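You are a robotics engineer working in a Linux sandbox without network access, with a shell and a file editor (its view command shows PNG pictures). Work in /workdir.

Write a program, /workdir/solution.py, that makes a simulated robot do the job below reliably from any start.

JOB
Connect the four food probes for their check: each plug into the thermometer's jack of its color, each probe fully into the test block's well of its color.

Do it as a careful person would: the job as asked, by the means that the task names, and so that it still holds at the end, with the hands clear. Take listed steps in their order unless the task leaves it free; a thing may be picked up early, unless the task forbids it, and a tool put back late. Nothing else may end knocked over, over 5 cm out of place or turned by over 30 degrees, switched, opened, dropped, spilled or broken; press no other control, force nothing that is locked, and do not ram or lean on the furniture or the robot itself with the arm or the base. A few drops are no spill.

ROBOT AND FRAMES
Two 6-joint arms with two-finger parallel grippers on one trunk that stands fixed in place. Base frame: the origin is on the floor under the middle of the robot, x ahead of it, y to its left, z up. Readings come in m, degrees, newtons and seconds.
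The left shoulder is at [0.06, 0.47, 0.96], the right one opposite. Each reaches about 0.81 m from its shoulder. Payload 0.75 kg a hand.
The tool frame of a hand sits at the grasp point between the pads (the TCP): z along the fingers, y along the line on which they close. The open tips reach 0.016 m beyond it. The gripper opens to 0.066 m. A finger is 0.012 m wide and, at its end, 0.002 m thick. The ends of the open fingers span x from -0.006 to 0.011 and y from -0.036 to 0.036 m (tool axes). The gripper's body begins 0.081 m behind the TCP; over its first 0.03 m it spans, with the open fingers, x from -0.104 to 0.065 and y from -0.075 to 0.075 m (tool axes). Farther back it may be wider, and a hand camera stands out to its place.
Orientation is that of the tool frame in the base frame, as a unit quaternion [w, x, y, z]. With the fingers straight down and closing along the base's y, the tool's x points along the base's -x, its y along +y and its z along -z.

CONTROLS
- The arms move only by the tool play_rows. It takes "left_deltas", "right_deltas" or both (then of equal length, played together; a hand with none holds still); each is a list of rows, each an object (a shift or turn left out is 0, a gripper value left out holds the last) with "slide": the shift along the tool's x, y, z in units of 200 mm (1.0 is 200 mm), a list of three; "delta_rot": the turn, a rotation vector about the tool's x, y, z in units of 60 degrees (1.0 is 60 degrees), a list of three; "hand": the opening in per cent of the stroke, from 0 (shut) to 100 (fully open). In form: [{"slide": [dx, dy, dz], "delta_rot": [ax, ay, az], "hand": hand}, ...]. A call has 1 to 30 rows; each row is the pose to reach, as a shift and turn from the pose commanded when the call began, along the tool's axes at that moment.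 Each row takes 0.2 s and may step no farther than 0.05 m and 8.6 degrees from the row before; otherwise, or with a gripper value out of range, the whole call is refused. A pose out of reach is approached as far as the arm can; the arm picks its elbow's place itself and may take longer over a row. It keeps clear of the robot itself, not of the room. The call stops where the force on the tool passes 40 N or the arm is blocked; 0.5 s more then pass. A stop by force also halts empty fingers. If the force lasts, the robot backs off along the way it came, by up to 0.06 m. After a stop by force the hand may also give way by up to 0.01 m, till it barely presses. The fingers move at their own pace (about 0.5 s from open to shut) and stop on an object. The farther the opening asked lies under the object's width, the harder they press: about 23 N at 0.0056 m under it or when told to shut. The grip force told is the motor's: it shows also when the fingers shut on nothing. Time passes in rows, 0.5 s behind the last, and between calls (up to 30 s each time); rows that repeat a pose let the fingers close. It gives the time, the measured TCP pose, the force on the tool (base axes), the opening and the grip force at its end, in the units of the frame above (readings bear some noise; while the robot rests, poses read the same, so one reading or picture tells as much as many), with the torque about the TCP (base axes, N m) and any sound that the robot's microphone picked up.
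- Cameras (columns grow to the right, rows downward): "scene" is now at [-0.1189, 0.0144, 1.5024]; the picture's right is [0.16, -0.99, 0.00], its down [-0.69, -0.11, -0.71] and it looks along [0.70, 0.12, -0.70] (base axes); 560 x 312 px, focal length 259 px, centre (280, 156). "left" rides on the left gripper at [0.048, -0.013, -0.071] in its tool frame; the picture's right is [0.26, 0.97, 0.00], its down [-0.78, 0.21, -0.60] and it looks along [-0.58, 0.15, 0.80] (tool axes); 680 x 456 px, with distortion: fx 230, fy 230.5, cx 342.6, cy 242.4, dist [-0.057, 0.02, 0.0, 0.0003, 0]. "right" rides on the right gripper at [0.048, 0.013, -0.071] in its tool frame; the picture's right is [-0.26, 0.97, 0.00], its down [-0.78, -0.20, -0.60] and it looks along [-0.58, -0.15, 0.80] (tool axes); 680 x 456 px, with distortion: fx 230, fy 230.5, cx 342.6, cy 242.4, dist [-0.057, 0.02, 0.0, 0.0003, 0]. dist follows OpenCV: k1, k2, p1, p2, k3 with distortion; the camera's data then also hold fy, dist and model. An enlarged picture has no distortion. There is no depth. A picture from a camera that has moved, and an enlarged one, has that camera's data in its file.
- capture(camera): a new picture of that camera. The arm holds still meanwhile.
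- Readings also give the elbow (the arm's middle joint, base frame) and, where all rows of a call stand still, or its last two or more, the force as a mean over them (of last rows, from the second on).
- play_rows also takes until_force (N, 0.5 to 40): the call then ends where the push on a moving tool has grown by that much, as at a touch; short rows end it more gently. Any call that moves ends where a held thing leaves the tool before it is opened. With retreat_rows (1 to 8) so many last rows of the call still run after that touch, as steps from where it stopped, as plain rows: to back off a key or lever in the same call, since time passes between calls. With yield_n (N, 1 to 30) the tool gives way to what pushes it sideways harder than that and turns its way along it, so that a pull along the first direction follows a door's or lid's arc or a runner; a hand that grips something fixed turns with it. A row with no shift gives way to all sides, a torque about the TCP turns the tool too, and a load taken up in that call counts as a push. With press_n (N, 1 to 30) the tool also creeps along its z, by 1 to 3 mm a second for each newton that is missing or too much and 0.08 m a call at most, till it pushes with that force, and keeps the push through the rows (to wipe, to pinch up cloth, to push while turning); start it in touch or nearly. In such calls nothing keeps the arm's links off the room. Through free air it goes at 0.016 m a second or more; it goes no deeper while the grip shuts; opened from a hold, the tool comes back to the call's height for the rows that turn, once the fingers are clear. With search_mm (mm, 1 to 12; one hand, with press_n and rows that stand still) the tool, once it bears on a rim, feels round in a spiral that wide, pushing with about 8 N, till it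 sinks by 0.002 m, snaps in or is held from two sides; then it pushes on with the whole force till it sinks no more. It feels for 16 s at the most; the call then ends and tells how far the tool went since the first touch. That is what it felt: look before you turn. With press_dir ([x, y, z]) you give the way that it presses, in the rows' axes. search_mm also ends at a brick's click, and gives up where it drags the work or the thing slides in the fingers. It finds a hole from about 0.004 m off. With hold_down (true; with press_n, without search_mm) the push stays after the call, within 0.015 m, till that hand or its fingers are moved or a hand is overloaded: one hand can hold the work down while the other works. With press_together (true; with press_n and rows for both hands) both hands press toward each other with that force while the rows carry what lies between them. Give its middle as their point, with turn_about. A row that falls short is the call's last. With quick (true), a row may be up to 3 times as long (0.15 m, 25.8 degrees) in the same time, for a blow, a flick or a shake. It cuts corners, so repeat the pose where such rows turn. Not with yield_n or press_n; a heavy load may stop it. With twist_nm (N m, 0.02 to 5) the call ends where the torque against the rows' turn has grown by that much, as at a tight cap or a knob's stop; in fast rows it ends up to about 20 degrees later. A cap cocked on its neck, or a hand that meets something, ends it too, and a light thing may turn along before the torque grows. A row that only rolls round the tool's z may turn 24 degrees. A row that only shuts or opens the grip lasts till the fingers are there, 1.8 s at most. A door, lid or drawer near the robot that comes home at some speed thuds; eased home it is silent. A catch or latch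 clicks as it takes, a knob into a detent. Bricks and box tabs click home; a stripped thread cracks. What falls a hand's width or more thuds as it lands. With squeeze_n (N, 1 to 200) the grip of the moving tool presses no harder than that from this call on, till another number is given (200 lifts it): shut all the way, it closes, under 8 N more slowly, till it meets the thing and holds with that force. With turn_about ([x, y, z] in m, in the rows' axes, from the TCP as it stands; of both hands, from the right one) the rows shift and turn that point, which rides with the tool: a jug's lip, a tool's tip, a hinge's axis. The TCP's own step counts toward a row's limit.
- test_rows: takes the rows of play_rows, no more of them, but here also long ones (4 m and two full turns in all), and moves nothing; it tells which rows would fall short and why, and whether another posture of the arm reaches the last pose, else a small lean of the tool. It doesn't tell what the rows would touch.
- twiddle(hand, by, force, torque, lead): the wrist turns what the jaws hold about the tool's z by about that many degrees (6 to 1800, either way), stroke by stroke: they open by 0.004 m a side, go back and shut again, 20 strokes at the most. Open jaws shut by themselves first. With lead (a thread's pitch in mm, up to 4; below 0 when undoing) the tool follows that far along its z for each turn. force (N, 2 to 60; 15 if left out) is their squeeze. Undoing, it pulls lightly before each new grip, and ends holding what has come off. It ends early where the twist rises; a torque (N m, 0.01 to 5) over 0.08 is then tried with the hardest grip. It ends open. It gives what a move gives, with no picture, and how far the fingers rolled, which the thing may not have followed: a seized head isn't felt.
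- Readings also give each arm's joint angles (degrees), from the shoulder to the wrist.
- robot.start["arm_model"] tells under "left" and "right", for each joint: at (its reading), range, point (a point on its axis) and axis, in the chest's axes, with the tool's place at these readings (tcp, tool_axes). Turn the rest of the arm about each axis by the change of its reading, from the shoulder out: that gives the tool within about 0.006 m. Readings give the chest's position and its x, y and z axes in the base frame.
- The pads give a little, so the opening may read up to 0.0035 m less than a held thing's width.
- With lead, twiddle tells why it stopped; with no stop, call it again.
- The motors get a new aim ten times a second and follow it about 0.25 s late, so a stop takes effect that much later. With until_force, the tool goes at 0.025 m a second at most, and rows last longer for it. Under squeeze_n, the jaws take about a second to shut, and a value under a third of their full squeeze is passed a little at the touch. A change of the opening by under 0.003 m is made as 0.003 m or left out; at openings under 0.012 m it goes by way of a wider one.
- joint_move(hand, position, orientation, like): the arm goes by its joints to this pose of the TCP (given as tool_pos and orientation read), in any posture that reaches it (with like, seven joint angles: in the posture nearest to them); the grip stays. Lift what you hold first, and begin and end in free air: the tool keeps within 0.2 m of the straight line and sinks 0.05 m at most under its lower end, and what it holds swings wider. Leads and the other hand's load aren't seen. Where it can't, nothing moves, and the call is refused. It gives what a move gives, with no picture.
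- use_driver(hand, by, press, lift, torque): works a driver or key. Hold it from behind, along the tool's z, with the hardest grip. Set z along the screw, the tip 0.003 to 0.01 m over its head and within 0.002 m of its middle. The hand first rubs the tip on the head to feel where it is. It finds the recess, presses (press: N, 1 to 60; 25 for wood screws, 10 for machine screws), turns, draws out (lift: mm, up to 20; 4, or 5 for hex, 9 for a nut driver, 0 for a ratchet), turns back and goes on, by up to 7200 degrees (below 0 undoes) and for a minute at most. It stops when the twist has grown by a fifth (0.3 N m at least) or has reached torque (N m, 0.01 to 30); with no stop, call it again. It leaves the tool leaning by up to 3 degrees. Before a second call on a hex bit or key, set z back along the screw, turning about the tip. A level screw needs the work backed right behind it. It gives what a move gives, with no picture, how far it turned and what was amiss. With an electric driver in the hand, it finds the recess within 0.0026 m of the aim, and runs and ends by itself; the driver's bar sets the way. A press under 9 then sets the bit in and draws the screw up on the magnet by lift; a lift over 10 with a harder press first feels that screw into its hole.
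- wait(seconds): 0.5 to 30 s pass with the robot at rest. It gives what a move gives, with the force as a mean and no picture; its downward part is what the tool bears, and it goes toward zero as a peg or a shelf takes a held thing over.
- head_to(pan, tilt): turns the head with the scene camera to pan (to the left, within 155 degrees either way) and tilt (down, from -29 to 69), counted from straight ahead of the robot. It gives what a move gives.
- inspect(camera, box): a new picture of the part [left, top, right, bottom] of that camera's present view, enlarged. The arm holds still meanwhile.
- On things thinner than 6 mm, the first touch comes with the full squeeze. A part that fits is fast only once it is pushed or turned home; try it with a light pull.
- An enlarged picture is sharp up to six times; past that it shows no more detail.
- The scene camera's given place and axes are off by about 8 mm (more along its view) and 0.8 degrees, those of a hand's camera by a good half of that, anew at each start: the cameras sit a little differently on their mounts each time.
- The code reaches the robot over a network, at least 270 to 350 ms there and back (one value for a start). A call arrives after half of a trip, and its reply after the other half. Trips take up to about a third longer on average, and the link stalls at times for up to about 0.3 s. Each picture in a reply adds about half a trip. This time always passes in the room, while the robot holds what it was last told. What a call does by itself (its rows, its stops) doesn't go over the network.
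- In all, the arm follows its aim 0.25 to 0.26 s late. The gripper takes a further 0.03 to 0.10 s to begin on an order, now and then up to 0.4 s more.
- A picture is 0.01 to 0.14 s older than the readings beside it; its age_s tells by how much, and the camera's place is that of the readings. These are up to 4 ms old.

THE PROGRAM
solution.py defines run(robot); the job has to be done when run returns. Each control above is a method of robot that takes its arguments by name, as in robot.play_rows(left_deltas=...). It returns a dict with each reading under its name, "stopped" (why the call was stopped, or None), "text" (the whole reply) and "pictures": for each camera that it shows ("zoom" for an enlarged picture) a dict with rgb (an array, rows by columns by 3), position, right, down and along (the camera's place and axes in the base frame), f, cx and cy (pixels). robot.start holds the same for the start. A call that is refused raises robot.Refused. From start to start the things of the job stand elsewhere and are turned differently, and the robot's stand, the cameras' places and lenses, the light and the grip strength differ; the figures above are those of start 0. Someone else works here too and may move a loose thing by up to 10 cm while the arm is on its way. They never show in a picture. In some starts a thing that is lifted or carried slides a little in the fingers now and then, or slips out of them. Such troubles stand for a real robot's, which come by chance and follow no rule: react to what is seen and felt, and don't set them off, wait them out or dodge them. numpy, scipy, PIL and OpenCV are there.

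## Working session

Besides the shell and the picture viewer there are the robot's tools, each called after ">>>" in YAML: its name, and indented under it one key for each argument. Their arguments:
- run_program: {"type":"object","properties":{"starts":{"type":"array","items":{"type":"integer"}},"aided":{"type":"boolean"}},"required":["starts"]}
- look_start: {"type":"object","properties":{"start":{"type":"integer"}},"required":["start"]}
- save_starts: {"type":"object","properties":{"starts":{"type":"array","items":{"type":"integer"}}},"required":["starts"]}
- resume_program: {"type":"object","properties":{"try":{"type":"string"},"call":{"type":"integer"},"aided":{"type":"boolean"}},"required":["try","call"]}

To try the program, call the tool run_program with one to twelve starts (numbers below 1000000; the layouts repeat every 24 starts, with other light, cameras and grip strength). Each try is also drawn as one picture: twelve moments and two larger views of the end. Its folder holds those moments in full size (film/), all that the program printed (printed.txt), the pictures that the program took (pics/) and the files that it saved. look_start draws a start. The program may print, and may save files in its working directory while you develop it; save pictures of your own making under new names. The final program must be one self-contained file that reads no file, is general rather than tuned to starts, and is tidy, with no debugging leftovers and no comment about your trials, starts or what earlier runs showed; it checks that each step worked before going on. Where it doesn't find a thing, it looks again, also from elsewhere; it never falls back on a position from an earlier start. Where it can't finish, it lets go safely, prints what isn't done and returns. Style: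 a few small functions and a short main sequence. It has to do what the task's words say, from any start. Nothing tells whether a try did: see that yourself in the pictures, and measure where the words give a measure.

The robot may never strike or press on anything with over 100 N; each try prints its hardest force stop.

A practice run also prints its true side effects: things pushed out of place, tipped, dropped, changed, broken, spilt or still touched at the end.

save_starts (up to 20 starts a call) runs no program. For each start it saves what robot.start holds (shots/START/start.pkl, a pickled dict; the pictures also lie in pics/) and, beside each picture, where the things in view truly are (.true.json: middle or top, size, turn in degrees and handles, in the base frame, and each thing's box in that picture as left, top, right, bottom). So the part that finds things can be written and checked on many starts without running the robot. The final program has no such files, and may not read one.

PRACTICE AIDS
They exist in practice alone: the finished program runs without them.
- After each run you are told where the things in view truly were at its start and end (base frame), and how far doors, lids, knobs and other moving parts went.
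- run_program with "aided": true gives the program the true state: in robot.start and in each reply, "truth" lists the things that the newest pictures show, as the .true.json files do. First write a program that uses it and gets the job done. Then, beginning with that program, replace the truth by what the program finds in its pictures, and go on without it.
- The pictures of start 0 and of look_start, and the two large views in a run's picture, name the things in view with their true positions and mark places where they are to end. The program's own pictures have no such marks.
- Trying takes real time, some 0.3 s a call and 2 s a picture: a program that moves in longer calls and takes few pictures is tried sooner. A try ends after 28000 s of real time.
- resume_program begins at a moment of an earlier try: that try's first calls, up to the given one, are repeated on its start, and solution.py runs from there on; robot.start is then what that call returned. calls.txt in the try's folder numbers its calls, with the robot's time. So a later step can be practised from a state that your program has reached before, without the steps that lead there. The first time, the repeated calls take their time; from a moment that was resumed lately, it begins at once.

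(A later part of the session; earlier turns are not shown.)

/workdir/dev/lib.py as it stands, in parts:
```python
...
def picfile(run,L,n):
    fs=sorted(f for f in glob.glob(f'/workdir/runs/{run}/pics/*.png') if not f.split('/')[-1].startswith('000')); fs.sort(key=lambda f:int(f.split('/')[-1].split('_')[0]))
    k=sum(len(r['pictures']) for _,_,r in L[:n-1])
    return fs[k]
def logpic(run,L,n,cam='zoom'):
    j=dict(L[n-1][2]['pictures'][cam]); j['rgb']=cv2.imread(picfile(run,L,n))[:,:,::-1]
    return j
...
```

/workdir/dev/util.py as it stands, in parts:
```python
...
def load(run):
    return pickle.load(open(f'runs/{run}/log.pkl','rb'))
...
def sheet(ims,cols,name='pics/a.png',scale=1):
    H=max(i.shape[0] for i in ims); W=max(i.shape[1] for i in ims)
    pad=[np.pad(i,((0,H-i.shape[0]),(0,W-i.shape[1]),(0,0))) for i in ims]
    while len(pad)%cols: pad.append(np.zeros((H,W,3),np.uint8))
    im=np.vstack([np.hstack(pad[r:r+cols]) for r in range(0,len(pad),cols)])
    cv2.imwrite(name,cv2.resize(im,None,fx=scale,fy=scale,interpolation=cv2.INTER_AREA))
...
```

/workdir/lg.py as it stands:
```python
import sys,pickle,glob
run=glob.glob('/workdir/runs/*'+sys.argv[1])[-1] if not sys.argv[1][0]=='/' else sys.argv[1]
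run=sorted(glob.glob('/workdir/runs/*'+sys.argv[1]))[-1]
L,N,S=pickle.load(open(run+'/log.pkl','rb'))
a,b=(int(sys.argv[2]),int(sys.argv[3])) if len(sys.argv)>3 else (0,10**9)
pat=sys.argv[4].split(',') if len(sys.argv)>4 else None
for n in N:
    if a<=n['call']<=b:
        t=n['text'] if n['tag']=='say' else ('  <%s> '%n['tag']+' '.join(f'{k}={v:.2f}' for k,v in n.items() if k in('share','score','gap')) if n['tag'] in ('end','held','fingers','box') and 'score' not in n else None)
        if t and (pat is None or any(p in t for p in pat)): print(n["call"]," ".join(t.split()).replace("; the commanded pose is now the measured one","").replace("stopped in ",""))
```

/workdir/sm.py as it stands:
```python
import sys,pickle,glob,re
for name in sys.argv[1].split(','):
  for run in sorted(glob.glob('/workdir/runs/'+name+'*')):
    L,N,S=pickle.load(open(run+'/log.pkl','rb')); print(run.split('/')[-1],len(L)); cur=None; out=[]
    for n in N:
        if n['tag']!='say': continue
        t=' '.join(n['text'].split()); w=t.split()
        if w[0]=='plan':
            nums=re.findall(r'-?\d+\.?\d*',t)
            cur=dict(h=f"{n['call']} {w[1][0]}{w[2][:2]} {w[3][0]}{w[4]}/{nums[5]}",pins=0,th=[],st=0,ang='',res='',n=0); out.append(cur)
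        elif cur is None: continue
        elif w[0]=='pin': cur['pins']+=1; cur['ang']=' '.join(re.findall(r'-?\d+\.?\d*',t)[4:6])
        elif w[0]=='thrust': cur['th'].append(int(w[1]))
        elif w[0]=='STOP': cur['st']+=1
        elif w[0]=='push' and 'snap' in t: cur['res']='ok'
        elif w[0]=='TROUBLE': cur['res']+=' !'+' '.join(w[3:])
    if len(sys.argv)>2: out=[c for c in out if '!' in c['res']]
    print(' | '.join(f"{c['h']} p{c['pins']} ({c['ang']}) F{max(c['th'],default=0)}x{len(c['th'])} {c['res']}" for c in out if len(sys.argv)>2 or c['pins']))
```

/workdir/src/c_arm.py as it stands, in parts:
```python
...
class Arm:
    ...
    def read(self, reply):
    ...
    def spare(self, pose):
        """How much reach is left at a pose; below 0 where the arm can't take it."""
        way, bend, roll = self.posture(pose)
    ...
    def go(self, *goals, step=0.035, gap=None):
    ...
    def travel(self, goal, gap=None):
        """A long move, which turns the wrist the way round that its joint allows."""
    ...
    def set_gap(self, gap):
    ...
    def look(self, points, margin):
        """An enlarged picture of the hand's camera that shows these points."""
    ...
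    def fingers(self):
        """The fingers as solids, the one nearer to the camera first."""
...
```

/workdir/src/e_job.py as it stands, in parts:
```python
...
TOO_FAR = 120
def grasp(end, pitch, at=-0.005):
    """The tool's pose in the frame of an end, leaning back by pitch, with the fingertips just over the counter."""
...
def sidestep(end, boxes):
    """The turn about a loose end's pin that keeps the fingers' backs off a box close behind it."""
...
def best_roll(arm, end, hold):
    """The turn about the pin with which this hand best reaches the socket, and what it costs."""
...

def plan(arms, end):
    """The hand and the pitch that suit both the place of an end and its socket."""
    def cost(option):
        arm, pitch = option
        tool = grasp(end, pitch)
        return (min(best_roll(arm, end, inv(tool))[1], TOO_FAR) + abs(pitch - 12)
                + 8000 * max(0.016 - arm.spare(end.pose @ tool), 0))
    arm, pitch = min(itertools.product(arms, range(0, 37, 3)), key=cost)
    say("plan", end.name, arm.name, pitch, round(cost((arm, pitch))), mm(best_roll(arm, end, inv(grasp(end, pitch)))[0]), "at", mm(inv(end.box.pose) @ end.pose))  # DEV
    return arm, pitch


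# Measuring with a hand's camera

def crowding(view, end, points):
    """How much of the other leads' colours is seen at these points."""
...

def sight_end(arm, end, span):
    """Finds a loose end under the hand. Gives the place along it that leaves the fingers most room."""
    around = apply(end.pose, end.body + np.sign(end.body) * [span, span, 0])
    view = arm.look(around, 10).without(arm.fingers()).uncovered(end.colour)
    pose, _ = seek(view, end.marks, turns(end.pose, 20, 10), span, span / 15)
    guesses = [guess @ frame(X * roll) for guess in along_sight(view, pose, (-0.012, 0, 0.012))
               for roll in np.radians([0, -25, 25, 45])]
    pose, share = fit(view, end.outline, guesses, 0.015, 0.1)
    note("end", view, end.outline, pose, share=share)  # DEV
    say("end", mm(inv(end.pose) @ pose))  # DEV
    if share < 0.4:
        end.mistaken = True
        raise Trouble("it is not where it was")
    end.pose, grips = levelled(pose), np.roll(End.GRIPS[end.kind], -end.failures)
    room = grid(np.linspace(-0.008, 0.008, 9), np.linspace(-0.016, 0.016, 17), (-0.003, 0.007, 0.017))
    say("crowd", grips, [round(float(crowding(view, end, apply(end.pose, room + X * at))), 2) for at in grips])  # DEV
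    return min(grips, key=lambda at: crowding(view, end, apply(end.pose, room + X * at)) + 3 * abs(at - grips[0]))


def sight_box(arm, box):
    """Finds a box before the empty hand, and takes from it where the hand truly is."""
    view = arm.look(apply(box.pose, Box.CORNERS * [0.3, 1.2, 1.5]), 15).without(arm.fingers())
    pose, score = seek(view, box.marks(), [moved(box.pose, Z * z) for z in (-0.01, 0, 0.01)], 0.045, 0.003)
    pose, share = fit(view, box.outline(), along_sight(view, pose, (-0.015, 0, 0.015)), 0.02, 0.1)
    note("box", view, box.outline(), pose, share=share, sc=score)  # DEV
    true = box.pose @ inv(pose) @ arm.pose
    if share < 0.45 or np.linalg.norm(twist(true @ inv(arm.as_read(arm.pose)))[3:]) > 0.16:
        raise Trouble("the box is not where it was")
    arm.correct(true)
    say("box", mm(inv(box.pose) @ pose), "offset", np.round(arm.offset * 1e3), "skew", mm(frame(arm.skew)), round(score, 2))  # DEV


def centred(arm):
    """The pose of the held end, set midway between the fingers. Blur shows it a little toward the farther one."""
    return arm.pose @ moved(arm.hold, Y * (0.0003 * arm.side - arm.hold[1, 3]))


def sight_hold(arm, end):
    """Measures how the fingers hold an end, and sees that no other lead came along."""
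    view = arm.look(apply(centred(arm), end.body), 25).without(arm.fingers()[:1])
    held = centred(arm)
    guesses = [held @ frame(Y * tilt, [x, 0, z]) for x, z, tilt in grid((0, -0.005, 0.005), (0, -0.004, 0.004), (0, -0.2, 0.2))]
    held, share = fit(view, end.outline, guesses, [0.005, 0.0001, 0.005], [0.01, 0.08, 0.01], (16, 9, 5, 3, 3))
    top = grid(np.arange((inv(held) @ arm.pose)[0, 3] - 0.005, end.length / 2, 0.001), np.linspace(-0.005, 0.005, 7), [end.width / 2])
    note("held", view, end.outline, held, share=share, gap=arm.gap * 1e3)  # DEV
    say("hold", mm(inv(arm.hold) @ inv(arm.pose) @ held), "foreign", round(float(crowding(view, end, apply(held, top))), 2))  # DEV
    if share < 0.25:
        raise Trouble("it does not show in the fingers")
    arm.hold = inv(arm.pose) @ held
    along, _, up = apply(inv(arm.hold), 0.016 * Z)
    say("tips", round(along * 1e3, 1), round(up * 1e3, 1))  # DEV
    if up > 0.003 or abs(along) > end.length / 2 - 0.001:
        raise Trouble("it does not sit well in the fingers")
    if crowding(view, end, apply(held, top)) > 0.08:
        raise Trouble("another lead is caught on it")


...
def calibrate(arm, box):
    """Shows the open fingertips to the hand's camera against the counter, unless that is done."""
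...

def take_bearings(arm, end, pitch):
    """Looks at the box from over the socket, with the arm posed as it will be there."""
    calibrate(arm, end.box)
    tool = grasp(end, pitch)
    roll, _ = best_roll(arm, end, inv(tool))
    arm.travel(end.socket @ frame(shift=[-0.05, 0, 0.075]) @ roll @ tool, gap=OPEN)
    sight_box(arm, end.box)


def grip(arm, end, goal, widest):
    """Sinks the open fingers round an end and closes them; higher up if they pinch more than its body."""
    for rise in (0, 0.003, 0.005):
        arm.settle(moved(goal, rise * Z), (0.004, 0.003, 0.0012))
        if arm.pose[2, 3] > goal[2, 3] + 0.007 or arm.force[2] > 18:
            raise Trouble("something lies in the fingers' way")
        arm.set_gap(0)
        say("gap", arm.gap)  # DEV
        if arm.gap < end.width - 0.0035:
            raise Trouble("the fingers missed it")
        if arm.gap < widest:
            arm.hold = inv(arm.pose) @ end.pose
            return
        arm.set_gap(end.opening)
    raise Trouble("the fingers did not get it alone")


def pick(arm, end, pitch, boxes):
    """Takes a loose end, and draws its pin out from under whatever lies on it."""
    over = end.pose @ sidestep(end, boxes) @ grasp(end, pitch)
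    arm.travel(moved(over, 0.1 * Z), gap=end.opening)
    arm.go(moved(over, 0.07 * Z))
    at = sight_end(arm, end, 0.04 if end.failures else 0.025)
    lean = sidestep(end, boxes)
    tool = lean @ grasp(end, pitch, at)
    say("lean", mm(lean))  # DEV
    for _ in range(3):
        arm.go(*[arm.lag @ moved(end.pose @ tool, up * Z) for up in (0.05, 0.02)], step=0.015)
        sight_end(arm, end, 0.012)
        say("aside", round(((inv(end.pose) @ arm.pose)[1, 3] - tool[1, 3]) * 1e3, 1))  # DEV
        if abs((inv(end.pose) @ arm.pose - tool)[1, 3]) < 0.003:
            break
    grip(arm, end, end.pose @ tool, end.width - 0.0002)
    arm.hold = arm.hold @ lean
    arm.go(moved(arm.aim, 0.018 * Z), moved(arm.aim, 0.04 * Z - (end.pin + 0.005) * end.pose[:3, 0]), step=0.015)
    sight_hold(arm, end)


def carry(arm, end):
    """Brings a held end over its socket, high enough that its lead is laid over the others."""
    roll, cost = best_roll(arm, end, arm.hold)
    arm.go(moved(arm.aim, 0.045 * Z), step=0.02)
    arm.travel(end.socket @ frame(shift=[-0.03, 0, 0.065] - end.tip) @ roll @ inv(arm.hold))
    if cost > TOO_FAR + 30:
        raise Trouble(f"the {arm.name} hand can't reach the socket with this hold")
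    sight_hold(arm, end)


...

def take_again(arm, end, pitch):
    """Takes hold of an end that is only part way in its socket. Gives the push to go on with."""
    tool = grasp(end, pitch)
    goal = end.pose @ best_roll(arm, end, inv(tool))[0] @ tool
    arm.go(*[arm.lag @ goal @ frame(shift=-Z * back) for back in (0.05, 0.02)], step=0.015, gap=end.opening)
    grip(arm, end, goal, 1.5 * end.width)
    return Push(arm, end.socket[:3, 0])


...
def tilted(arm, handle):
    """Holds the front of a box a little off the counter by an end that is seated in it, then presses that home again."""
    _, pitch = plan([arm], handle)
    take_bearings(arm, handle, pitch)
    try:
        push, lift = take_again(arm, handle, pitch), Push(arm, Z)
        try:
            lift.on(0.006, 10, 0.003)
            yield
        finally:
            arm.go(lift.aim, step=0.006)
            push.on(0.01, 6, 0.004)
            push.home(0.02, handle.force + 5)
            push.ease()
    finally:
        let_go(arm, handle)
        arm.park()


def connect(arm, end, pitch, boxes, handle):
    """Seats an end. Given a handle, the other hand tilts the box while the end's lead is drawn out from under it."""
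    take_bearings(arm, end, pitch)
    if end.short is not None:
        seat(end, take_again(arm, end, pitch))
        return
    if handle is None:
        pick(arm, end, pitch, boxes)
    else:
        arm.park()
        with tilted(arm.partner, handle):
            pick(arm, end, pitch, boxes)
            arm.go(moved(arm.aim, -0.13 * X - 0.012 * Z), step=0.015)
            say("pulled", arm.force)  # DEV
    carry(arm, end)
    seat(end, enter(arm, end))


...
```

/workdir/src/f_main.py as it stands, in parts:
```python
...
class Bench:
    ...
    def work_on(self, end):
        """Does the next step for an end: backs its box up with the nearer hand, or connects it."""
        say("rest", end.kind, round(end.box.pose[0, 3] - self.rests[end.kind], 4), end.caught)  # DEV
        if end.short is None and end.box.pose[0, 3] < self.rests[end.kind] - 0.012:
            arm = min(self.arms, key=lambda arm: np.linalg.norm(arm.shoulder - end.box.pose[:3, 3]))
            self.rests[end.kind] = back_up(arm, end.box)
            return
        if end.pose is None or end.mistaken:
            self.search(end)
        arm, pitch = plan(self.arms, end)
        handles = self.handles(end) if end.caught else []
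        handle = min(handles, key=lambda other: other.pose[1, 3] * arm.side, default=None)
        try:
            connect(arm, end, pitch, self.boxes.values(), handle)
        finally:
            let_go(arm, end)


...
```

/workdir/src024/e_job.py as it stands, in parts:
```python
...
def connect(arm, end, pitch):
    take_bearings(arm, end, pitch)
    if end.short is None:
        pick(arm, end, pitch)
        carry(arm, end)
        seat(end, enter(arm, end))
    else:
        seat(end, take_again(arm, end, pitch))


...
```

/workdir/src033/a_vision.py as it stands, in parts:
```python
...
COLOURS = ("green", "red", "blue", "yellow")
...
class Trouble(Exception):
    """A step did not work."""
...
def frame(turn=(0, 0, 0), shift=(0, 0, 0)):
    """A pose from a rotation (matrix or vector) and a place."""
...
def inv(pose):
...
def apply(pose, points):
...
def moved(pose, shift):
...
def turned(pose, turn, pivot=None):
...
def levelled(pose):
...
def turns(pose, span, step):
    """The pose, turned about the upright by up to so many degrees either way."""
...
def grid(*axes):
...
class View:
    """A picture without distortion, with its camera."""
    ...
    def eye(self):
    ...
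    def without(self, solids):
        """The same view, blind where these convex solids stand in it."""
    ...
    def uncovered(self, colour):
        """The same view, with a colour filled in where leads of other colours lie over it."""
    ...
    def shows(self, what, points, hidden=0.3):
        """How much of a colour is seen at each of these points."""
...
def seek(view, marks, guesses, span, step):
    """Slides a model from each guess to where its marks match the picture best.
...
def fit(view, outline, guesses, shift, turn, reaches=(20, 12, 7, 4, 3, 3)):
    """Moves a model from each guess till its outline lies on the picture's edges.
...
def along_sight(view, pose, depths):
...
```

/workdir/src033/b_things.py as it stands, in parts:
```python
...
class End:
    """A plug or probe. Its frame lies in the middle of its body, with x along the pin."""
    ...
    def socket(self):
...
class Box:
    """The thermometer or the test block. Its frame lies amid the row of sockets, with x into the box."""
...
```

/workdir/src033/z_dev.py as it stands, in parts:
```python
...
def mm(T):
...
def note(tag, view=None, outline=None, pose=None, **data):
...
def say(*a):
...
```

```bash
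cd /workdir && python3 - <<'E'
def sub(f, a, b, n=1):
    s = open(f).read()
    assert s.count(a) == n, (f, a, s.count(a))
    open(f, 'w').write(s.replace(a, b))
f = 'src/e_job.py'
s = open(f).read()
a = s.index('def plan(arms, end):'); b = s.index("# Measuring with a hand's camera")
s = s[:a] + '''def best_pitch(arm, end):
    """The pitch of this hand that suits both the place of an end and its socket, and what it costs."""
    def cost(pitch):
        tool = grasp(end, pitch)
        return (min(best_roll(arm, end, inv(tool))[1], TOO_FAR) + abs(pitch - 12)
                + 8000 * max(0.016 - arm.spare(end.pose @ tool), 0))
    pitch = min(range(0, 37, 3), key=cost)
    return pitch, cost(pitch)


''' + s[b:]
a = s.index('def sight_end(arm, end, span):'); b = s.index("def sight_box(arm, box):")
s = s[:a] + '''def sight_end(arm, end, span):
    """Finds a loose end under the hand. Gives the picture."""
    around = apply(end.pose, end.body + np.sign(end.body) * [span, span, 0])
    view = arm.look(around, 10).without(arm.fingers()).uncovered(end.colour)
    pose, _ = seek(view, end.marks, turns(end.pose, 20, 10), span, span / 15)
    guesses = [guess @ frame(X * roll) for guess in along_sight(view, pose, (-0.012, 0, 0.012))
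               for roll in np.radians([0, -25, 25, 45])]
    pose, share = fit(view, end.outline, guesses, 0.015, 0.1)
    note("end", view, end.outline, pose, share=share)  # DEV
    say("end", mm(inv(end.pose) @ pose))  # DEV
    if share < 0.4:
        end.mistaken = True
        raise Trouble("it is not where it was")
    end.pose = levelled(pose)
    return view


def is_reversed(view, end):
    """Whether the lead leaves an end where its pin was thought to be."""
    view = view.without([apply(end.pose, end.body.clip(-end.length / 2))])
    tail = grid(-end.length / 2 - np.array([0.006, 0.009, 0.012, 0.015]), np.linspace(-0.004, 0.004, 9), (-0.003, 0))
    back, front = (view.shows(end.colour, apply(end.pose, way * tail).reshape(4, -1, 3), hidden=0).max(1).mean()
                   for way in ([1, 1, 1], [-1, 1, 1]))
    say("tail", round(float(back), 2), round(float(front), 2))  # DEV
    return front > back + 0.4


def best_grip(view, end):
    """The place along a loose end that leaves the fingers most room. After a failure another is preferred."""
    grips = np.roll(End.GRIPS[end.kind], -end.failures)
    room = grid(np.linspace(-0.008, 0.008, 9), np.linspace(-0.016, 0.016, 17), (-0.003, 0.007, 0.017))
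    say("crowd", grips, [round(float(crowding(view, end, apply(end.pose, room + X * at))), 2) for at in grips])  # DEV
    return min(grips, key=lambda at: crowding(view, end, apply(end.pose, room + X * at)) + 3 * abs(at - grips[0]))


''' + s[b:]
a = s.index('def pick(arm, end, pitch, boxes):'); b = s.index("def carry(arm, end):")
s = s[:a] + '''def look_over(arm, end, boxes):
    """Brings the hand over a loose end, the right way round. Gives the grasp for it."""
    for _ in range(2):
        pitch, _ = best_pitch(arm, end)
        over = end.pose @ sidestep(end, boxes) @ grasp(end, pitch)
        arm.travel(moved(over, 0.1 * Z), gap=end.opening)
        arm.go(moved(over, 0.07 * Z))
        view = sight_end(arm, end, 0.04 if end.failures else 0.025)
        if not is_reversed(view, end):
            return grasp(end, pitch, best_grip(view, end))
        end.pose = turned(end.pose, np.pi * Z)
    raise Trouble("it does not show which way it points")


def pick(arm, end, boxes):
    """Takes a loose end, and draws its pin out from under whatever lies on it."""
    tool, lean = look_over(arm, end, boxes), sidestep(end, boxes)
    say("lean", mm(lean))  # DEV
    for _ in range(3):
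        arm.go(*[arm.lag @ moved(end.pose @ lean @ tool, up * Z) for up in (0.05, 0.02)], step=0.015)
        sight_end(arm, end, 0.012)
        say("aside", round((inv(end.pose) @ arm.pose - lean @ tool)[1, 3] * 1e3, 1))  # DEV
        if abs((inv(end.pose) @ arm.pose - lean @ tool)[1, 3]) < 0.003:
            break
    grip(arm, end, end.pose @ lean @ tool, end.width - 0.0002)
    arm.hold = arm.hold @ lean
    arm.go(moved(arm.aim, 0.018 * Z), moved(arm.aim, 0.04 * Z - (end.pin + 0.005) * end.pose[:3, 0]), step=0.015)
    sight_hold(arm, end)


''' + s[b:]
open(f, 'w').write(s)
sub(f, "    if up > 0.003 or abs(along) > end.length / 2 - 0.001:", "    if not (-0.0085 < up < 0.003 and abs(along) < end.length / 2 - 0.001 and abs(arm.hold[2, 0]) < 0.75):")
sub(f, '''def take_bearings(arm, end, pitch):''', '''def take_bearings(arm, end):''')
sub(f, '''    calibrate(arm, end.box)
    tool = grasp(end, pitch)
''', '''    calibrate(arm, end.box)
    tool = grasp(end, best_pitch(arm, end)[0])
''')
sub(f, '''def take_again(arm, end, pitch):
    """Takes hold of an end that is only part way in its socket. Gives the push to go on with."""
    tool = grasp(end, pitch)
''', '''def take_again(arm, end):
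    """Takes hold of an end whose pin is in its socket. Gives the push to go on with."""
    tool = grasp(end, best_pitch(arm, end)[0])
''')
sub(f, '''    _, pitch = plan([arm], handle)
    take_bearings(arm, handle, pitch)
''', '''    say("plan", handle.name, arm.name, 0, 0, mm(np.eye(4)))  # DEV
    take_bearings(arm, handle)
''')
sub(f, "take_again(arm, handle, pitch)", "take_again(arm, handle)")
sub(f, "def connect(arm, end, pitch, boxes, handle):", "def connect(arm, end, boxes, handle):")
sub(f, "    take_bearings(arm, end, pitch)\n", "    take_bearings(arm, end)\n")
sub(f, "take_again(arm, end, pitch))", "take_again(arm, end))")
sub(f, "pick(arm, end, pitch, boxes)", "pick(arm, end, boxes)", 2)
sub(f, '''            raise Trouble("something lies in the fingers' way")
''', '''            if end.short is None:
                arm.set_gap(0.056)  # drags aside what a fingertip rests on
            raise Trouble("something lies in the fingers' way")
''')
sub(f, '''        arm.set_gap(end.opening)
        up = arm.aim''', '''        arm.set_gap(max(end.opening, arm.gap))
        up = arm.aim''')
f = 'src/f_main.py'
sub(f, '''        arm, pitch = plan(self.arms, end)
''', '''        arm = min(self.arms, key=lambda arm: best_pitch(arm, end)[1])
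        say("plan", end.name, arm.name, *map(round, best_pitch(arm, end)), mm(best_roll(arm, end, inv(grasp(end, best_pitch(arm, end)[0])))[0]), "at", mm(inv(end.box.pose) @ end.pose))  # DEV
''')
sub(f, "connect(arm, end, pitch, self", "connect(arm, end, self")
E
sed -i 's/arm.set_gap(max(end.opening, arm.gap))/arm.set_gap(np.clip(arm.gap, end.opening, OPEN))/' src/e_job.py; grep -n "pitch" src/e_job.py src/f_main.py | grep -v DEV | wc -l; ./build.sh
```

```text
18
```

>>> run_program:
  starts: [111,114,104,135,138,129]

```text
start 111: the program ran to its end; ended at 660 s after 421 calls; force stops 0; side effects: none; picture: runs/036_start111/film.png
truly, at the start (base frame, m): yellow lead middle [0.314, 0.026, 0.913]; yellow plug middle [0.321, 0.276, 0.916], turned -72.0 degrees; yellow probe middle [0.306, -0.25, 0.917], turned -151.0 degrees; blue lead middle [0.368, 0.012, 0.913]; blue plug middle [0.372, 0.262, 0.916], turned -57.0 degrees; blue probe middle [0.365, -0.264, 0.917], turned -178.0 degrees; red lead middle [0.387, -0.114, 0.913]; red plug middle [0.378, 0.136, 0.916], turned -110.0 degrees; red probe middle [0.395, -0.39, 0.917], turned -45.0 degrees; green lead middle [0.434, -0.01, 0.913]; green plug middle [0.432, 0.24, 0.916], turned -62.0 degrees; green probe middle [0.436, -0.286, 0.917], turned -102.0 degrees; bench thermometer middle [0.511, 0.077, 0.938], turned -85.0 degrees; test block middle [0.505, -0.228, 0.938], turned -94.0 degrees; measuring jug middle [0.675, -0.06, 0.982], turned 20.0 degrees; pomegranate middle [0.65, -0.195, 0.954], turned -90.0 degrees
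truly, at the end (base frame, m): yellow lead middle [0.379, -0.088, 0.931]; yellow plug middle [0.474, 0.098, 0.94], turned 14.0 degrees; yellow probe middle [0.478, -0.285, 0.94], turned 112.0 degrees; blue lead middle [0.348, -0.106, 0.922]; blue plug middle [0.474, 0.027, 0.94], turned -85.0 degrees; blue probe middle [0.478, -0.249, 0.94], turned -123.0 degrees; red lead middle [0.369, -0.037, 0.92]; red plug middle [0.474, 0.135, 0.94], turned -69.0 degrees; red probe middle [0.478, -0.213, 0.94], turned -133.0 degrees; green lead middle [0.353, -0.076, 0.925]; green plug middle [0.474, 0.063, 0.94], turned -31.0 degrees; green probe middle [0.478, -0.177, 0.94], turned 147.0 degrees; test block middle [0.524, -0.231, 0.938], turned -90.0 degrees
truly, parts that move: steel roll-top box lid turns from 0 (shut) to 78 (open) degrees: -0 at the start, -0 to -0 on the way, -0 at the end
green probe: something lies in the fingers' way
blue probe: it is not where it was
All plugs and probes are seated.

start 114: the program ran to its end; ended at 637 s after 405 calls; force stops 0; side effects: none; picture: runs/036_start114/film.png
truly, at the start (base frame, m): yellow lead middle [0.343, 0.078, 0.914]; yellow plug middle [0.385, 0.313, 0.916], turned -86.0 degrees; yellow probe middle [0.313, -0.178, 0.917], turned -154.0 degrees; blue lead middle [0.348, 0.03, 0.913]; blue plug middle [0.345, 0.279, 0.916], turned -80.0 degrees; blue probe middle [0.347, -0.246, 0.917], turned -139.0 degrees; red lead middle [0.394, -0.041, 0.913]; red plug middle [0.403, 0.208, 0.918], turned 175.0 degrees; red probe middle [0.399, -0.318, 0.917], turned 7.0 degrees; green lead middle [0.421, 0.096, 0.913]; green plug middle [0.429, 0.346, 0.916], turned -62.0 degrees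; green probe middle [0.411, -0.18, 0.917], turned -104.0 degrees; bench thermometer middle [0.502, 0.085, 0.938], turned -96.0 degrees; test block middle [0.508, -0.147, 0.938], turned -96.0 degrees; measuring jug middle [0.675, -0.01, 0.982], turned 20.0 degrees; pomegranate middle [0.65, -0.145, 0.954], turned -90.0 degrees
truly, at the end (base frame, m): yellow lead middle [0.354, -0.049, 0.924]; yellow plug middle [0.474, 0.098, 0.94], turned -5.0 degrees; yellow probe middle [0.478, -0.204, 0.94], turned -143.0 degrees; blue lead middle [0.34, -0.053, 0.923]; blue plug middle [0.474, 0.026, 0.94], turned -86.0 degrees; blue probe middle [0.478, -0.168, 0.94], turned -153.0 degrees; red lead middle [0.349, 0.0, 0.92]; red plug middle [0.474, 0.134, 0.94], turned -68.0 degrees; red probe middle [0.478, -0.132, 0.94], turned -163.0 degrees; green lead middle [0.427, -0.002, 0.923]; green plug middle [0.474, 0.062, 0.94], turned -107.0 degrees; green probe middle [0.478, -0.097, 0.94], turned -90.0 degrees
truly, parts that move: steel roll-top box lid turns from 0 (shut) to 78 (open) degrees: -0 at the start, -0 to -0 on the way, -0 at the end
All plugs and probes are seated.

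start 104: the program ran to its end; ended at 809 s after 515 calls; force stops 0; side effects: none; picture: runs/036_start104/film.png
truly, at the start (base frame, m): yellow lead middle [0.271, 0.116, 0.913]; yellow plug middle [0.271, 0.366, 0.916], turned -71.0 degrees; yellow probe middle [0.272, -0.161, 0.917], turned -150.0 degrees; blue lead middle [0.314, 0.068, 0.913]; blue plug middle [0.317, 0.318, 0.916], turned -82.0 degrees; blue probe middle [0.31, -0.208, 0.917], turned -176.0 degrees; red lead middle [0.335, -0.06, 0.913]; red plug middle [0.354, 0.19, 0.916], turned 94.0 degrees; red probe middle [0.312, -0.335, 0.917], turned 38.0 degrees; green lead middle [0.412, 0.024, 0.913]; green plug middle [0.418, 0.272, 0.918], turned -92.0 degrees; green probe middle [0.403, -0.252, 0.917], turned -148.0 degrees; bench thermometer middle [0.448, 0.111, 0.939], turned -79.0 degrees; test block middle [0.467, -0.132, 0.938], turned -89.0 degrees; pomegranate middle [0.6, -0.145, 0.954], turned -90.0 degrees; measuring jug middle [0.625, -0.01, 0.982], turned 20.0 degrees
truly, at the end (base frame, m): yellow lead middle [0.31, -0.016, 0.927]; yellow plug middle [0.424, 0.148, 0.941], turned 113.0 degrees; yellow probe middle [0.428, -0.186, 0.94], turned -107.0 degrees; blue lead middle [0.298, -0.032, 0.926]; blue plug middle [0.424, 0.077, 0.942], turned 90.0 degrees; blue probe middle [0.428, -0.15, 0.94], turned 114.0 degrees; red lead middle [0.305, 0.038, 0.921]; red plug middle [0.424, 0.185, 0.941], turned -98.0 degrees; red probe middle [0.428, -0.114, 0.94], turned 179.0 degrees; green lead middle [0.376, 0.048, 0.921]; green plug middle [0.424, 0.113, 0.942], turned 168.0 degrees; green probe middle [0.428, -0.078, 0.94], turned -82.0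 degrees
truly, parts that move: steel roll-top box lid turns from 0 (shut) to 78 (open) degrees: -0 at the start, -0 to -0 on the way, -0 at the end
blue probe: the fingers did not get it alone
blue probe: the fingers did not get it alone
All plugs and probes are seated.

start 135: the program ran to its end; ended at 630 s after 400 calls; force stops 0; side effects: none; picture: runs/036_start135/film.png
truly, at the start (base frame, m): yellow lead middle [0.314, 0.026, 0.913]; yellow plug middle [0.321, 0.276, 0.916], turned -72.0 degrees; yellow probe middle [0.306, -0.25, 0.917], turned -151.0 degrees; blue lead middle [0.368, 0.012, 0.913]; blue plug middle [0.372, 0.262, 0.916], turned -57.0 degrees; blue probe middle [0.365, -0.264, 0.917], turned -178.0 degrees; red lead middle [0.387, -0.114, 0.913]; red plug middle [0.378, 0.136, 0.916], turned -110.0 degrees; red probe middle [0.395, -0.39, 0.917], turned -45.0 degrees; green lead middle [0.434, -0.01, 0.913]; green plug middle [0.432, 0.24, 0.916], turned -62.0 degrees; green probe middle [0.436, -0.286, 0.917], turned -102.0 degrees; test block middle [0.505, -0.228, 0.938], turned -94.0 degrees; bench thermometer middle [0.511, 0.077, 0.938], turned -85.0 degrees; pomegranate middle [0.65, -0.195, 0.954], turned -90.0 degrees; measuring jug middle [0.675, -0.06, 0.982], turned 20.0 degrees
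truly, at the end (base frame, m): yellow lead middle [0.38, -0.089, 0.931]; yellow plug middle [0.474, 0.098, 0.94], turned 2.0 degrees; yellow probe middle [0.478, -0.286, 0.94], turned 137.0 degrees; blue lead middle [0.348, -0.107, 0.922]; blue plug middle [0.474, 0.026, 0.94], turned -85.0 degrees; blue probe middle [0.478, -0.25, 0.94], turned 177.0 degrees; red lead middle [0.37, -0.038, 0.92]; red plug middle [0.474, 0.134, 0.94], turned -74.0 degrees; red probe middle [0.478, -0.214, 0.94], turned -111.0 degrees; green lead middle [0.352, -0.077, 0.925]; green plug middle [0.474, 0.062, 0.94], turned -56.0 degrees; green probe middle [0.478, -0.178, 0.94], turned -109.0 degrees; test block middle [0.524, -0.232, 0.938], turned -90.0 degrees
truly, parts that move: steel roll-top box lid turns from 0 (shut) to 78 (open) degrees: -0 at the start, -0 to -0 on the way, -0 at the end
All plugs and probes are seated.

start 138: the program ran to its end; ended at 583 s after 393 calls; force stops 0; side effects: none; picture: runs/036_start138/film.png
truly, at the start (base frame, m): yellow lead middle [0.343, 0.078, 0.914]; yellow plug middle [0.385, 0.313, 0.916], turned -86.0 degrees; yellow probe middle [0.313, -0.178, 0.917], turned -154.0 degrees; blue lead middle [0.348, 0.03, 0.913]; blue plug middle [0.345, 0.279, 0.916], turned -80.0 degrees; blue probe middle [0.347, -0.246, 0.917], turned -139.0 degrees; red lead middle [0.394, -0.041, 0.913]; red plug middle [0.403, 0.208, 0.918], turned 175.0 degrees; red probe middle [0.399, -0.318, 0.917], turned 7.0 degrees; green lead middle [0.421, 0.096, 0.913]; green plug middle [0.429, 0.346, 0.916], turned -62.0 degrees; green probe middle [0.411, -0.18, 0.917], turned -104.0 degrees; test block middle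 [0.508, -0.147, 0.938], turned -96.0 degrees; bench thermometer middle [0.502, 0.085, 0.938], turned -96.0 degrees; pomegranate middle [0.65, -0.145, 0.954], turned -90.0 degrees; measuring jug middle [0.675, -0.01, 0.982], turned 20.0 degrees
truly, at the end (base frame, m): yellow lead middle [0.354, -0.05, 0.924]; yellow plug middle [0.474, 0.097, 0.94], turned -43.0 degrees; yellow probe middle [0.478, -0.205, 0.94], turned -97.0 degrees; blue lead middle [0.341, -0.052, 0.923]; blue plug middle [0.474, 0.025, 0.94], turned -86.0 degrees; blue probe middle [0.478, -0.169, 0.94], turned -123.0 degrees; red lead middle [0.349, 0.0, 0.921]; red plug middle [0.474, 0.133, 0.94], turned -42.0 degrees; red probe middle [0.478, -0.133, 0.94], turned -130.0 degrees; green lead middle [0.42, 0.009, 0.923]; green plug middle [0.474, 0.061, 0.94], turned -97.0 degrees; green probe middle [0.478, -0.097, 0.94], turned -90.0 degrees
truly, parts that move: steel roll-top box lid turns from 0 (shut) to 78 (open) degrees: -0 at the start, -0 to -0 on the way, -0 at the end
All plugs and probes are seated.

start 129: the program ran to its end; ended at 661 s after 431 calls; force stops 0; side effects: none; picture: runs/036_start129/film.png
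truly, at the start (base frame, m): yellow lead middle [0.327, -0.031, 0.913]; yellow plug middle [0.33, 0.219, 0.916], turned -71.0 degrees; yellow probe middle [0.324, -0.308, 0.917], turned -150.0 degrees; blue lead middle [0.367, -0.046, 0.913]; blue plug middle [0.378, 0.204, 0.916], turned -84.0 degrees; blue probe middle [0.357, -0.322, 0.917], turned -156.0 degrees; red lead middle [0.387, -0.128, 0.913]; red plug middle [0.386, 0.122, 0.916], turned -115.0 degrees; red probe middle [0.388, -0.404, 0.917], turned -41.0 degrees; green lead middle [0.45, 0.016, 0.913]; green plug middle [0.454, 0.266, 0.916], turned -64.0 degrees; green probe middle [0.445, -0.26, 0.917], turned -104.0 degrees; test block middle [0.513, -0.278, 0.938], turned -88.0 degrees; bench thermometer middle [0.506, 0.035, 0.938], turned -89.0 degrees; measuring jug middle [0.675, -0.11, 0.982], turned 20.0 degrees; salt mill head middle [0.791, 0.462, 1.075], turned to 0.0 degrees (shut 0.0, open 360.0)
truly, at the end (base frame, m): yellow lead middle [0.38, -0.132, 0.931]; yellow probe middle [0.478, -0.331, 0.94], turned -90.0 degrees; blue lead middle [0.348, -0.164, 0.926]; blue plug middle [0.474, -0.019, 0.94], turned -89.0 degrees; blue probe middle [0.478, -0.295, 0.94], turned 111.0 degrees; red lead middle [0.37, -0.082, 0.92]; red plug middle [0.474, 0.089, 0.94], turned -67.0 degrees; red probe middle [0.478, -0.259, 0.94], turned -111.0 degrees; green lead middle [0.355, -0.112, 0.927]; green plug middle [0.474, 0.017, 0.94], turned -90.0 degrees; green probe middle [0.478, -0.223, 0.94], turned -90.0 degrees; test block middle [0.524, -0.277, 0.938], turned -90.0 degrees
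truly, parts that move: salt mill head turns from 0 (shut) to 360 (open) degrees: 0 at the start, 0 to 0 on the way, 0 at the end; steel roll-top box lid turns from 0 (shut) to 78 (open) degrees: -0 at the start, -0 to -0 on the way, -0 at the end
blue probe: something lies in the fingers' way
blue probe: something lies in the fingers' way
All plugs and probes are seated.
```

```bash
cd /workdir; python3 sm.py 036 x; python3 lg.py 036_start129 0 700 "tail" | awk '$3<0.9 || $4>0.3'; python3 lg.py 036_start104 0 700 "plan,TROUBLE,pulled,rest" | cut -c1-120; python3 - <<'E'
exec(open('/workdir/dev/lib.py').read())
ims=[]
for run in ('036_start104','036_start129'):
    L,N,S=load(run)
    t=[cv2.imread(picfile(run,L,n)) for n in (len(L)-1,len(L))]
    ims.append(np.hstack(t)[:260,300:1050])
sheet(ims,1,scale=1.7)
E
```

```text
036_start104 515
368 bpr r12/0. p0 () F0x0  !the fingers did not get it alone | 398 bpr r12/0. p0 () F0x0  !the fingers did not get it alone
036_start111 421
215 gpr r12/0. p0 () F0x0  !something lies in the fingers' way | 316 bpr r12/0. p0 () F0x0  !it is not where it was
036_start114 405

036_start129 431
306 bpr r12/0. p0 () F0x0  !something lies in the fingers' way | 323 bpr r12/0. p0 () F0x0  !something lies in the fingers' way
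036_start135 400

036_start138 393

6 rest plug -inf False
37 rest plug 0.0042 False
37 plan blue plug left 12 0 [0. 0. 0.] [0. 0. 0.] at [-116. 189.9 -23.5] [ 0. 0. 86.6]
78 rest plug 0.004 True
78 plan green plug left 12 0 [0. 0. 0.] [0. 0. 0.] at [ 18.9 160.6 -23.5] [ 0. 0. 95.6]
81 plan blue plug right 0 0 [0. 0. 0.] [0. 0. 0.]
104 pulled [ 2.9 -3. 0.6]
150 rest plug 0.0043 True
150 plan yellow plug left 12 0 [0. 0. 0.] [0. 0. 0.] at [-160.3 233.4 -23.5] [ 0. 0. 89.4]
153 plan blue plug right 0 0 [0. 0. 0.] [0. 0. 0.]
173 pulled [ 1.8 -2.8 -0.8]
220 rest plug 0.0043 False
220 plan red plug left 12 0 [0. 0. 0.] [0. 0. 0.] at [-84.7 56.6 -23.5] [ 0. 0. 86.3]
258 rest probe -inf False
282 rest probe 0.0015 False
282 plan green probe right 12 0 [0. 0. 0.] [0. 0. 0.] at [-26.4 -57.4 -23. ] [ -0. -0. -96.5]
326 rest probe 0.0014 False
326 plan red probe right 12 0 [0. 0. 0.] [0. 0. 0.] at [ -84.9 -117.6 -23. ] [ 0. 0. -84.5]
368 rest probe 0.0014 False
368 plan blue probe right 12 0 [0. 0. 0.] [0. 0. 0.] at [-138.2 -29.1 -23. ] [ 0. 0. 128.5]
393 TROUBLE blue probe the fingers did not get it alone
398 rest probe 0.0014 False
398 plan blue probe right 12 0 [0. 0. 0.] [0. 0. 0.] at [-127.9 -33.3 -23. ] [ 0. 0. -51.5]
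422 TROUBLE blue probe the fingers did not get it alone
427 rest probe 0.0014 False
427 plan yellow probe right 12 0 [0. 0. 0.] [0. 0. 0.] at [-164.6 -2.8 -23. ] [ 0. 0. -45.5]
471 rest probe 0.0015 False
471 plan blue probe right 12 0 [0. 0. 0.] [0. 0. 0.] at [-85. -77. -23.] [ 0. 0. -0.5]
```

View /workdir/pics/a.png

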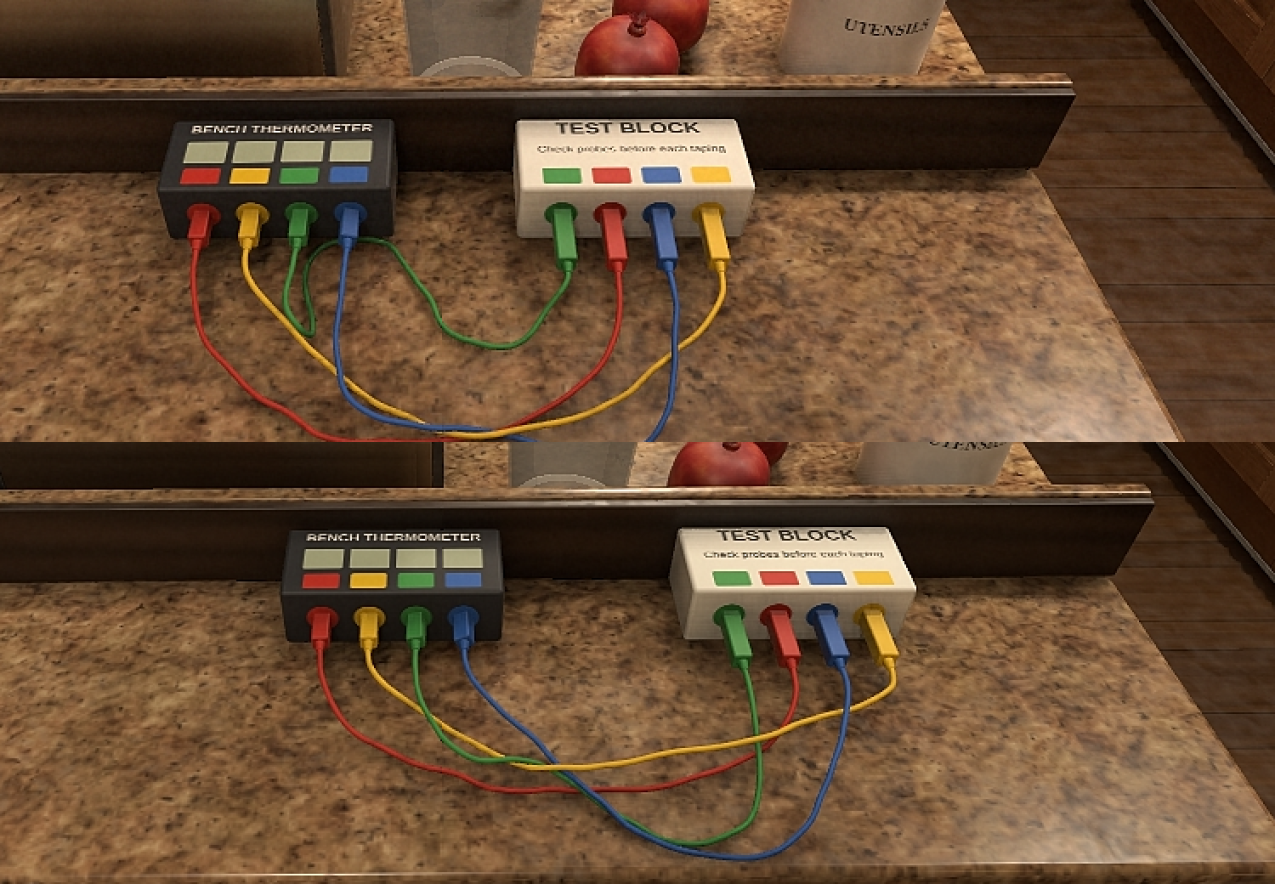

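```bash
cd /workdir && python3 vw.py 036_start129 311-313,328-330 4 0.55; cp pics/a.png pics/b.png; python3 vw.py 036_start104 373-380,403-405 4 0.55;  cp pics/a.png pics/c.png; python3 vw.py 036_start111 321-333 4 0.55; python3 - <<'E'
import cv2,numpy as np
ims=[cv2.imread(f'/workdir/pics/{n}.png') for n in 'bca']
W=max(i.shape[1] for i in ims)
cv2.imwrite('/workdir/pics/a.png',np.vstack([np.pad(i,((0,0),(0,W-i.shape[1]),(0,0))) for i in ims]))
E
python3 lg.py 036_start129 306 340 "settle,aside,crowd,TROUBLE" | cut -c1-120; python3 lg.py 036_start111 316 345 "plan,end,TROUBLE" | cut -c1-120
cat > t39.py <<'E'
exec(open('dev/lib.py').read())
for run in sorted(glob.glob('/workdir/runs/03[346]_*')):
    run=run.split('/')[-1]; L,N,S=load(run)
    ns=[i+1 for i,(n,k,r) in enumerate(L) if n=='inspect' and k['camera']=='scene']
    out=[]
    for a,b in list(zip(ns[::2],ns[1::2]))[:3]:
        t=[logpic(run,L,n) for n in (a,b)]; view=View({**t[0],'rgb':np.hstack([x['rgb'] for x in t])})
        bx=[n['pose'] for n in N if n['call']==b and n['tag']=='box']
        bx.sort(key=lambda p:-p[1,3])
        out.append([[view.shows(c,apply(p,Box.FLANKS)).max() for c in COLOURS] for p in bx])
    print(run,np.round(np.min(out,0),2).tolist())
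E
python3 t39.py | sed 's/0\.0,/0,/g' | python3 -c "
import sys,re
for l in sys.stdin: print(re.sub(r'(\d\.\d\d)\d+',r'\1',l.rstrip()))"
```

```text
311 crowd [-0.005 0.007 -0.016 0.001 -0.011] [0.02, 0.0, 0.15, 0.0, 0.08]
313 aside -2.1
314 settle [-4.7 -1.9 -8.4] [-0.3 -0.1 -0.2] [-9.1 -5. 28.1]
318 TROUBLE blue probe something lies in the fingers' way
328 crowd [ 0.007 -0.016 0.001 -0.011 -0.005] [0.0, 0.17, 0.0, 0.09, 0.02]
330 aside -4.0
332 aside 3.9
334 aside -4.2
335 settle [-1.3 -2.5 -8. ] [-0.5 -0.2 -0.8] [-10.9 -2.9 24. ]
339 TROUBLE blue probe something lies in the fingers' way
316 plan blue probe right 12 0 [0. 0. 0.] [0. 0. 0.] at [-260.5 130.9 -23. ] [ -0. -0. -90.5]
321 <end> share=0.23
321 end [ -9.8 -3.4 -15.1] [ 0.5 1.8 -11.9]
324 TROUBLE blue probe it is not where it was
335 plan blue probe right 12 0 [0. 0. 0.] [0. 0. 0.] at [-146.3 -9.9 -23. ] [ 0. 0. -36.5]
340 <end> share=0.89
340 end [ 6.7 -5. -12.9] [-2. -4.1 -1.2]
342 <end> share=0.79
342 end [-4.9 0.2 9.2] [-6.4 -3.7 0.9]
033_start103 [[1.0, 0, 0, 0.23], [0, 0, 0, 0.0]]
033_start104 [[0.83, 0, 0, 0.40], [0, 0, 0, 0.0]]
033_start106 [[0, 0, 0, 0.0], [0, 0, 0, 0.0]]
033_start107 [[0, 0, 0, 0.0], [0, 0, 0, 0.0]]
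033_start108 [[0, 0, 0, 0.0], [0, 0, 0, 0.0]]
033_start110 [[0, 0, 0, 0.0], [0, 0, 0, 0.0]]
034_start106 [[0, 0, 0, 0.0], [0, 0, 0, 0.0]]
034_start110 [[0, 0, 0, 0.0], [0, 0, 0, 0.0]]
034_start111 [[0, 0, 0, 0.0], [0, 0, 0, 0.0]]
034_start114 [[0, 0, 0, 0.0], [0, 0, 0, 0.0]]
034_start116 [[0, 0, 0, 0.0], [0, 0, 0, 0.0]]
034_start117 [[0, 0, 0, 0.0], [0, 0, 0, 0.0]]
034_start119 [[0, 0, 0, 0.0], [0, 0, 0, 0.0]]
036_start104 [[0.87, 0, 0, 0.55], [0, 0, 0, 0.0]]
036_start111 [[0, 0, 0, 0.0], [0, 0, 0, 0.0]]
036_start114 [[0, 0, 0, 0.0], [0, 0, 0, 0.0]]
036_start129 [[0, 0, 0, 0.0], [0, 0, 0, 0.0]]
036_start135 [[0, 0, 0, 0.0], [0, 0, 0, 0.0]]
036_start138 [[0, 0, 0, 0.0], [0, 0, 0, 0.0]]
```

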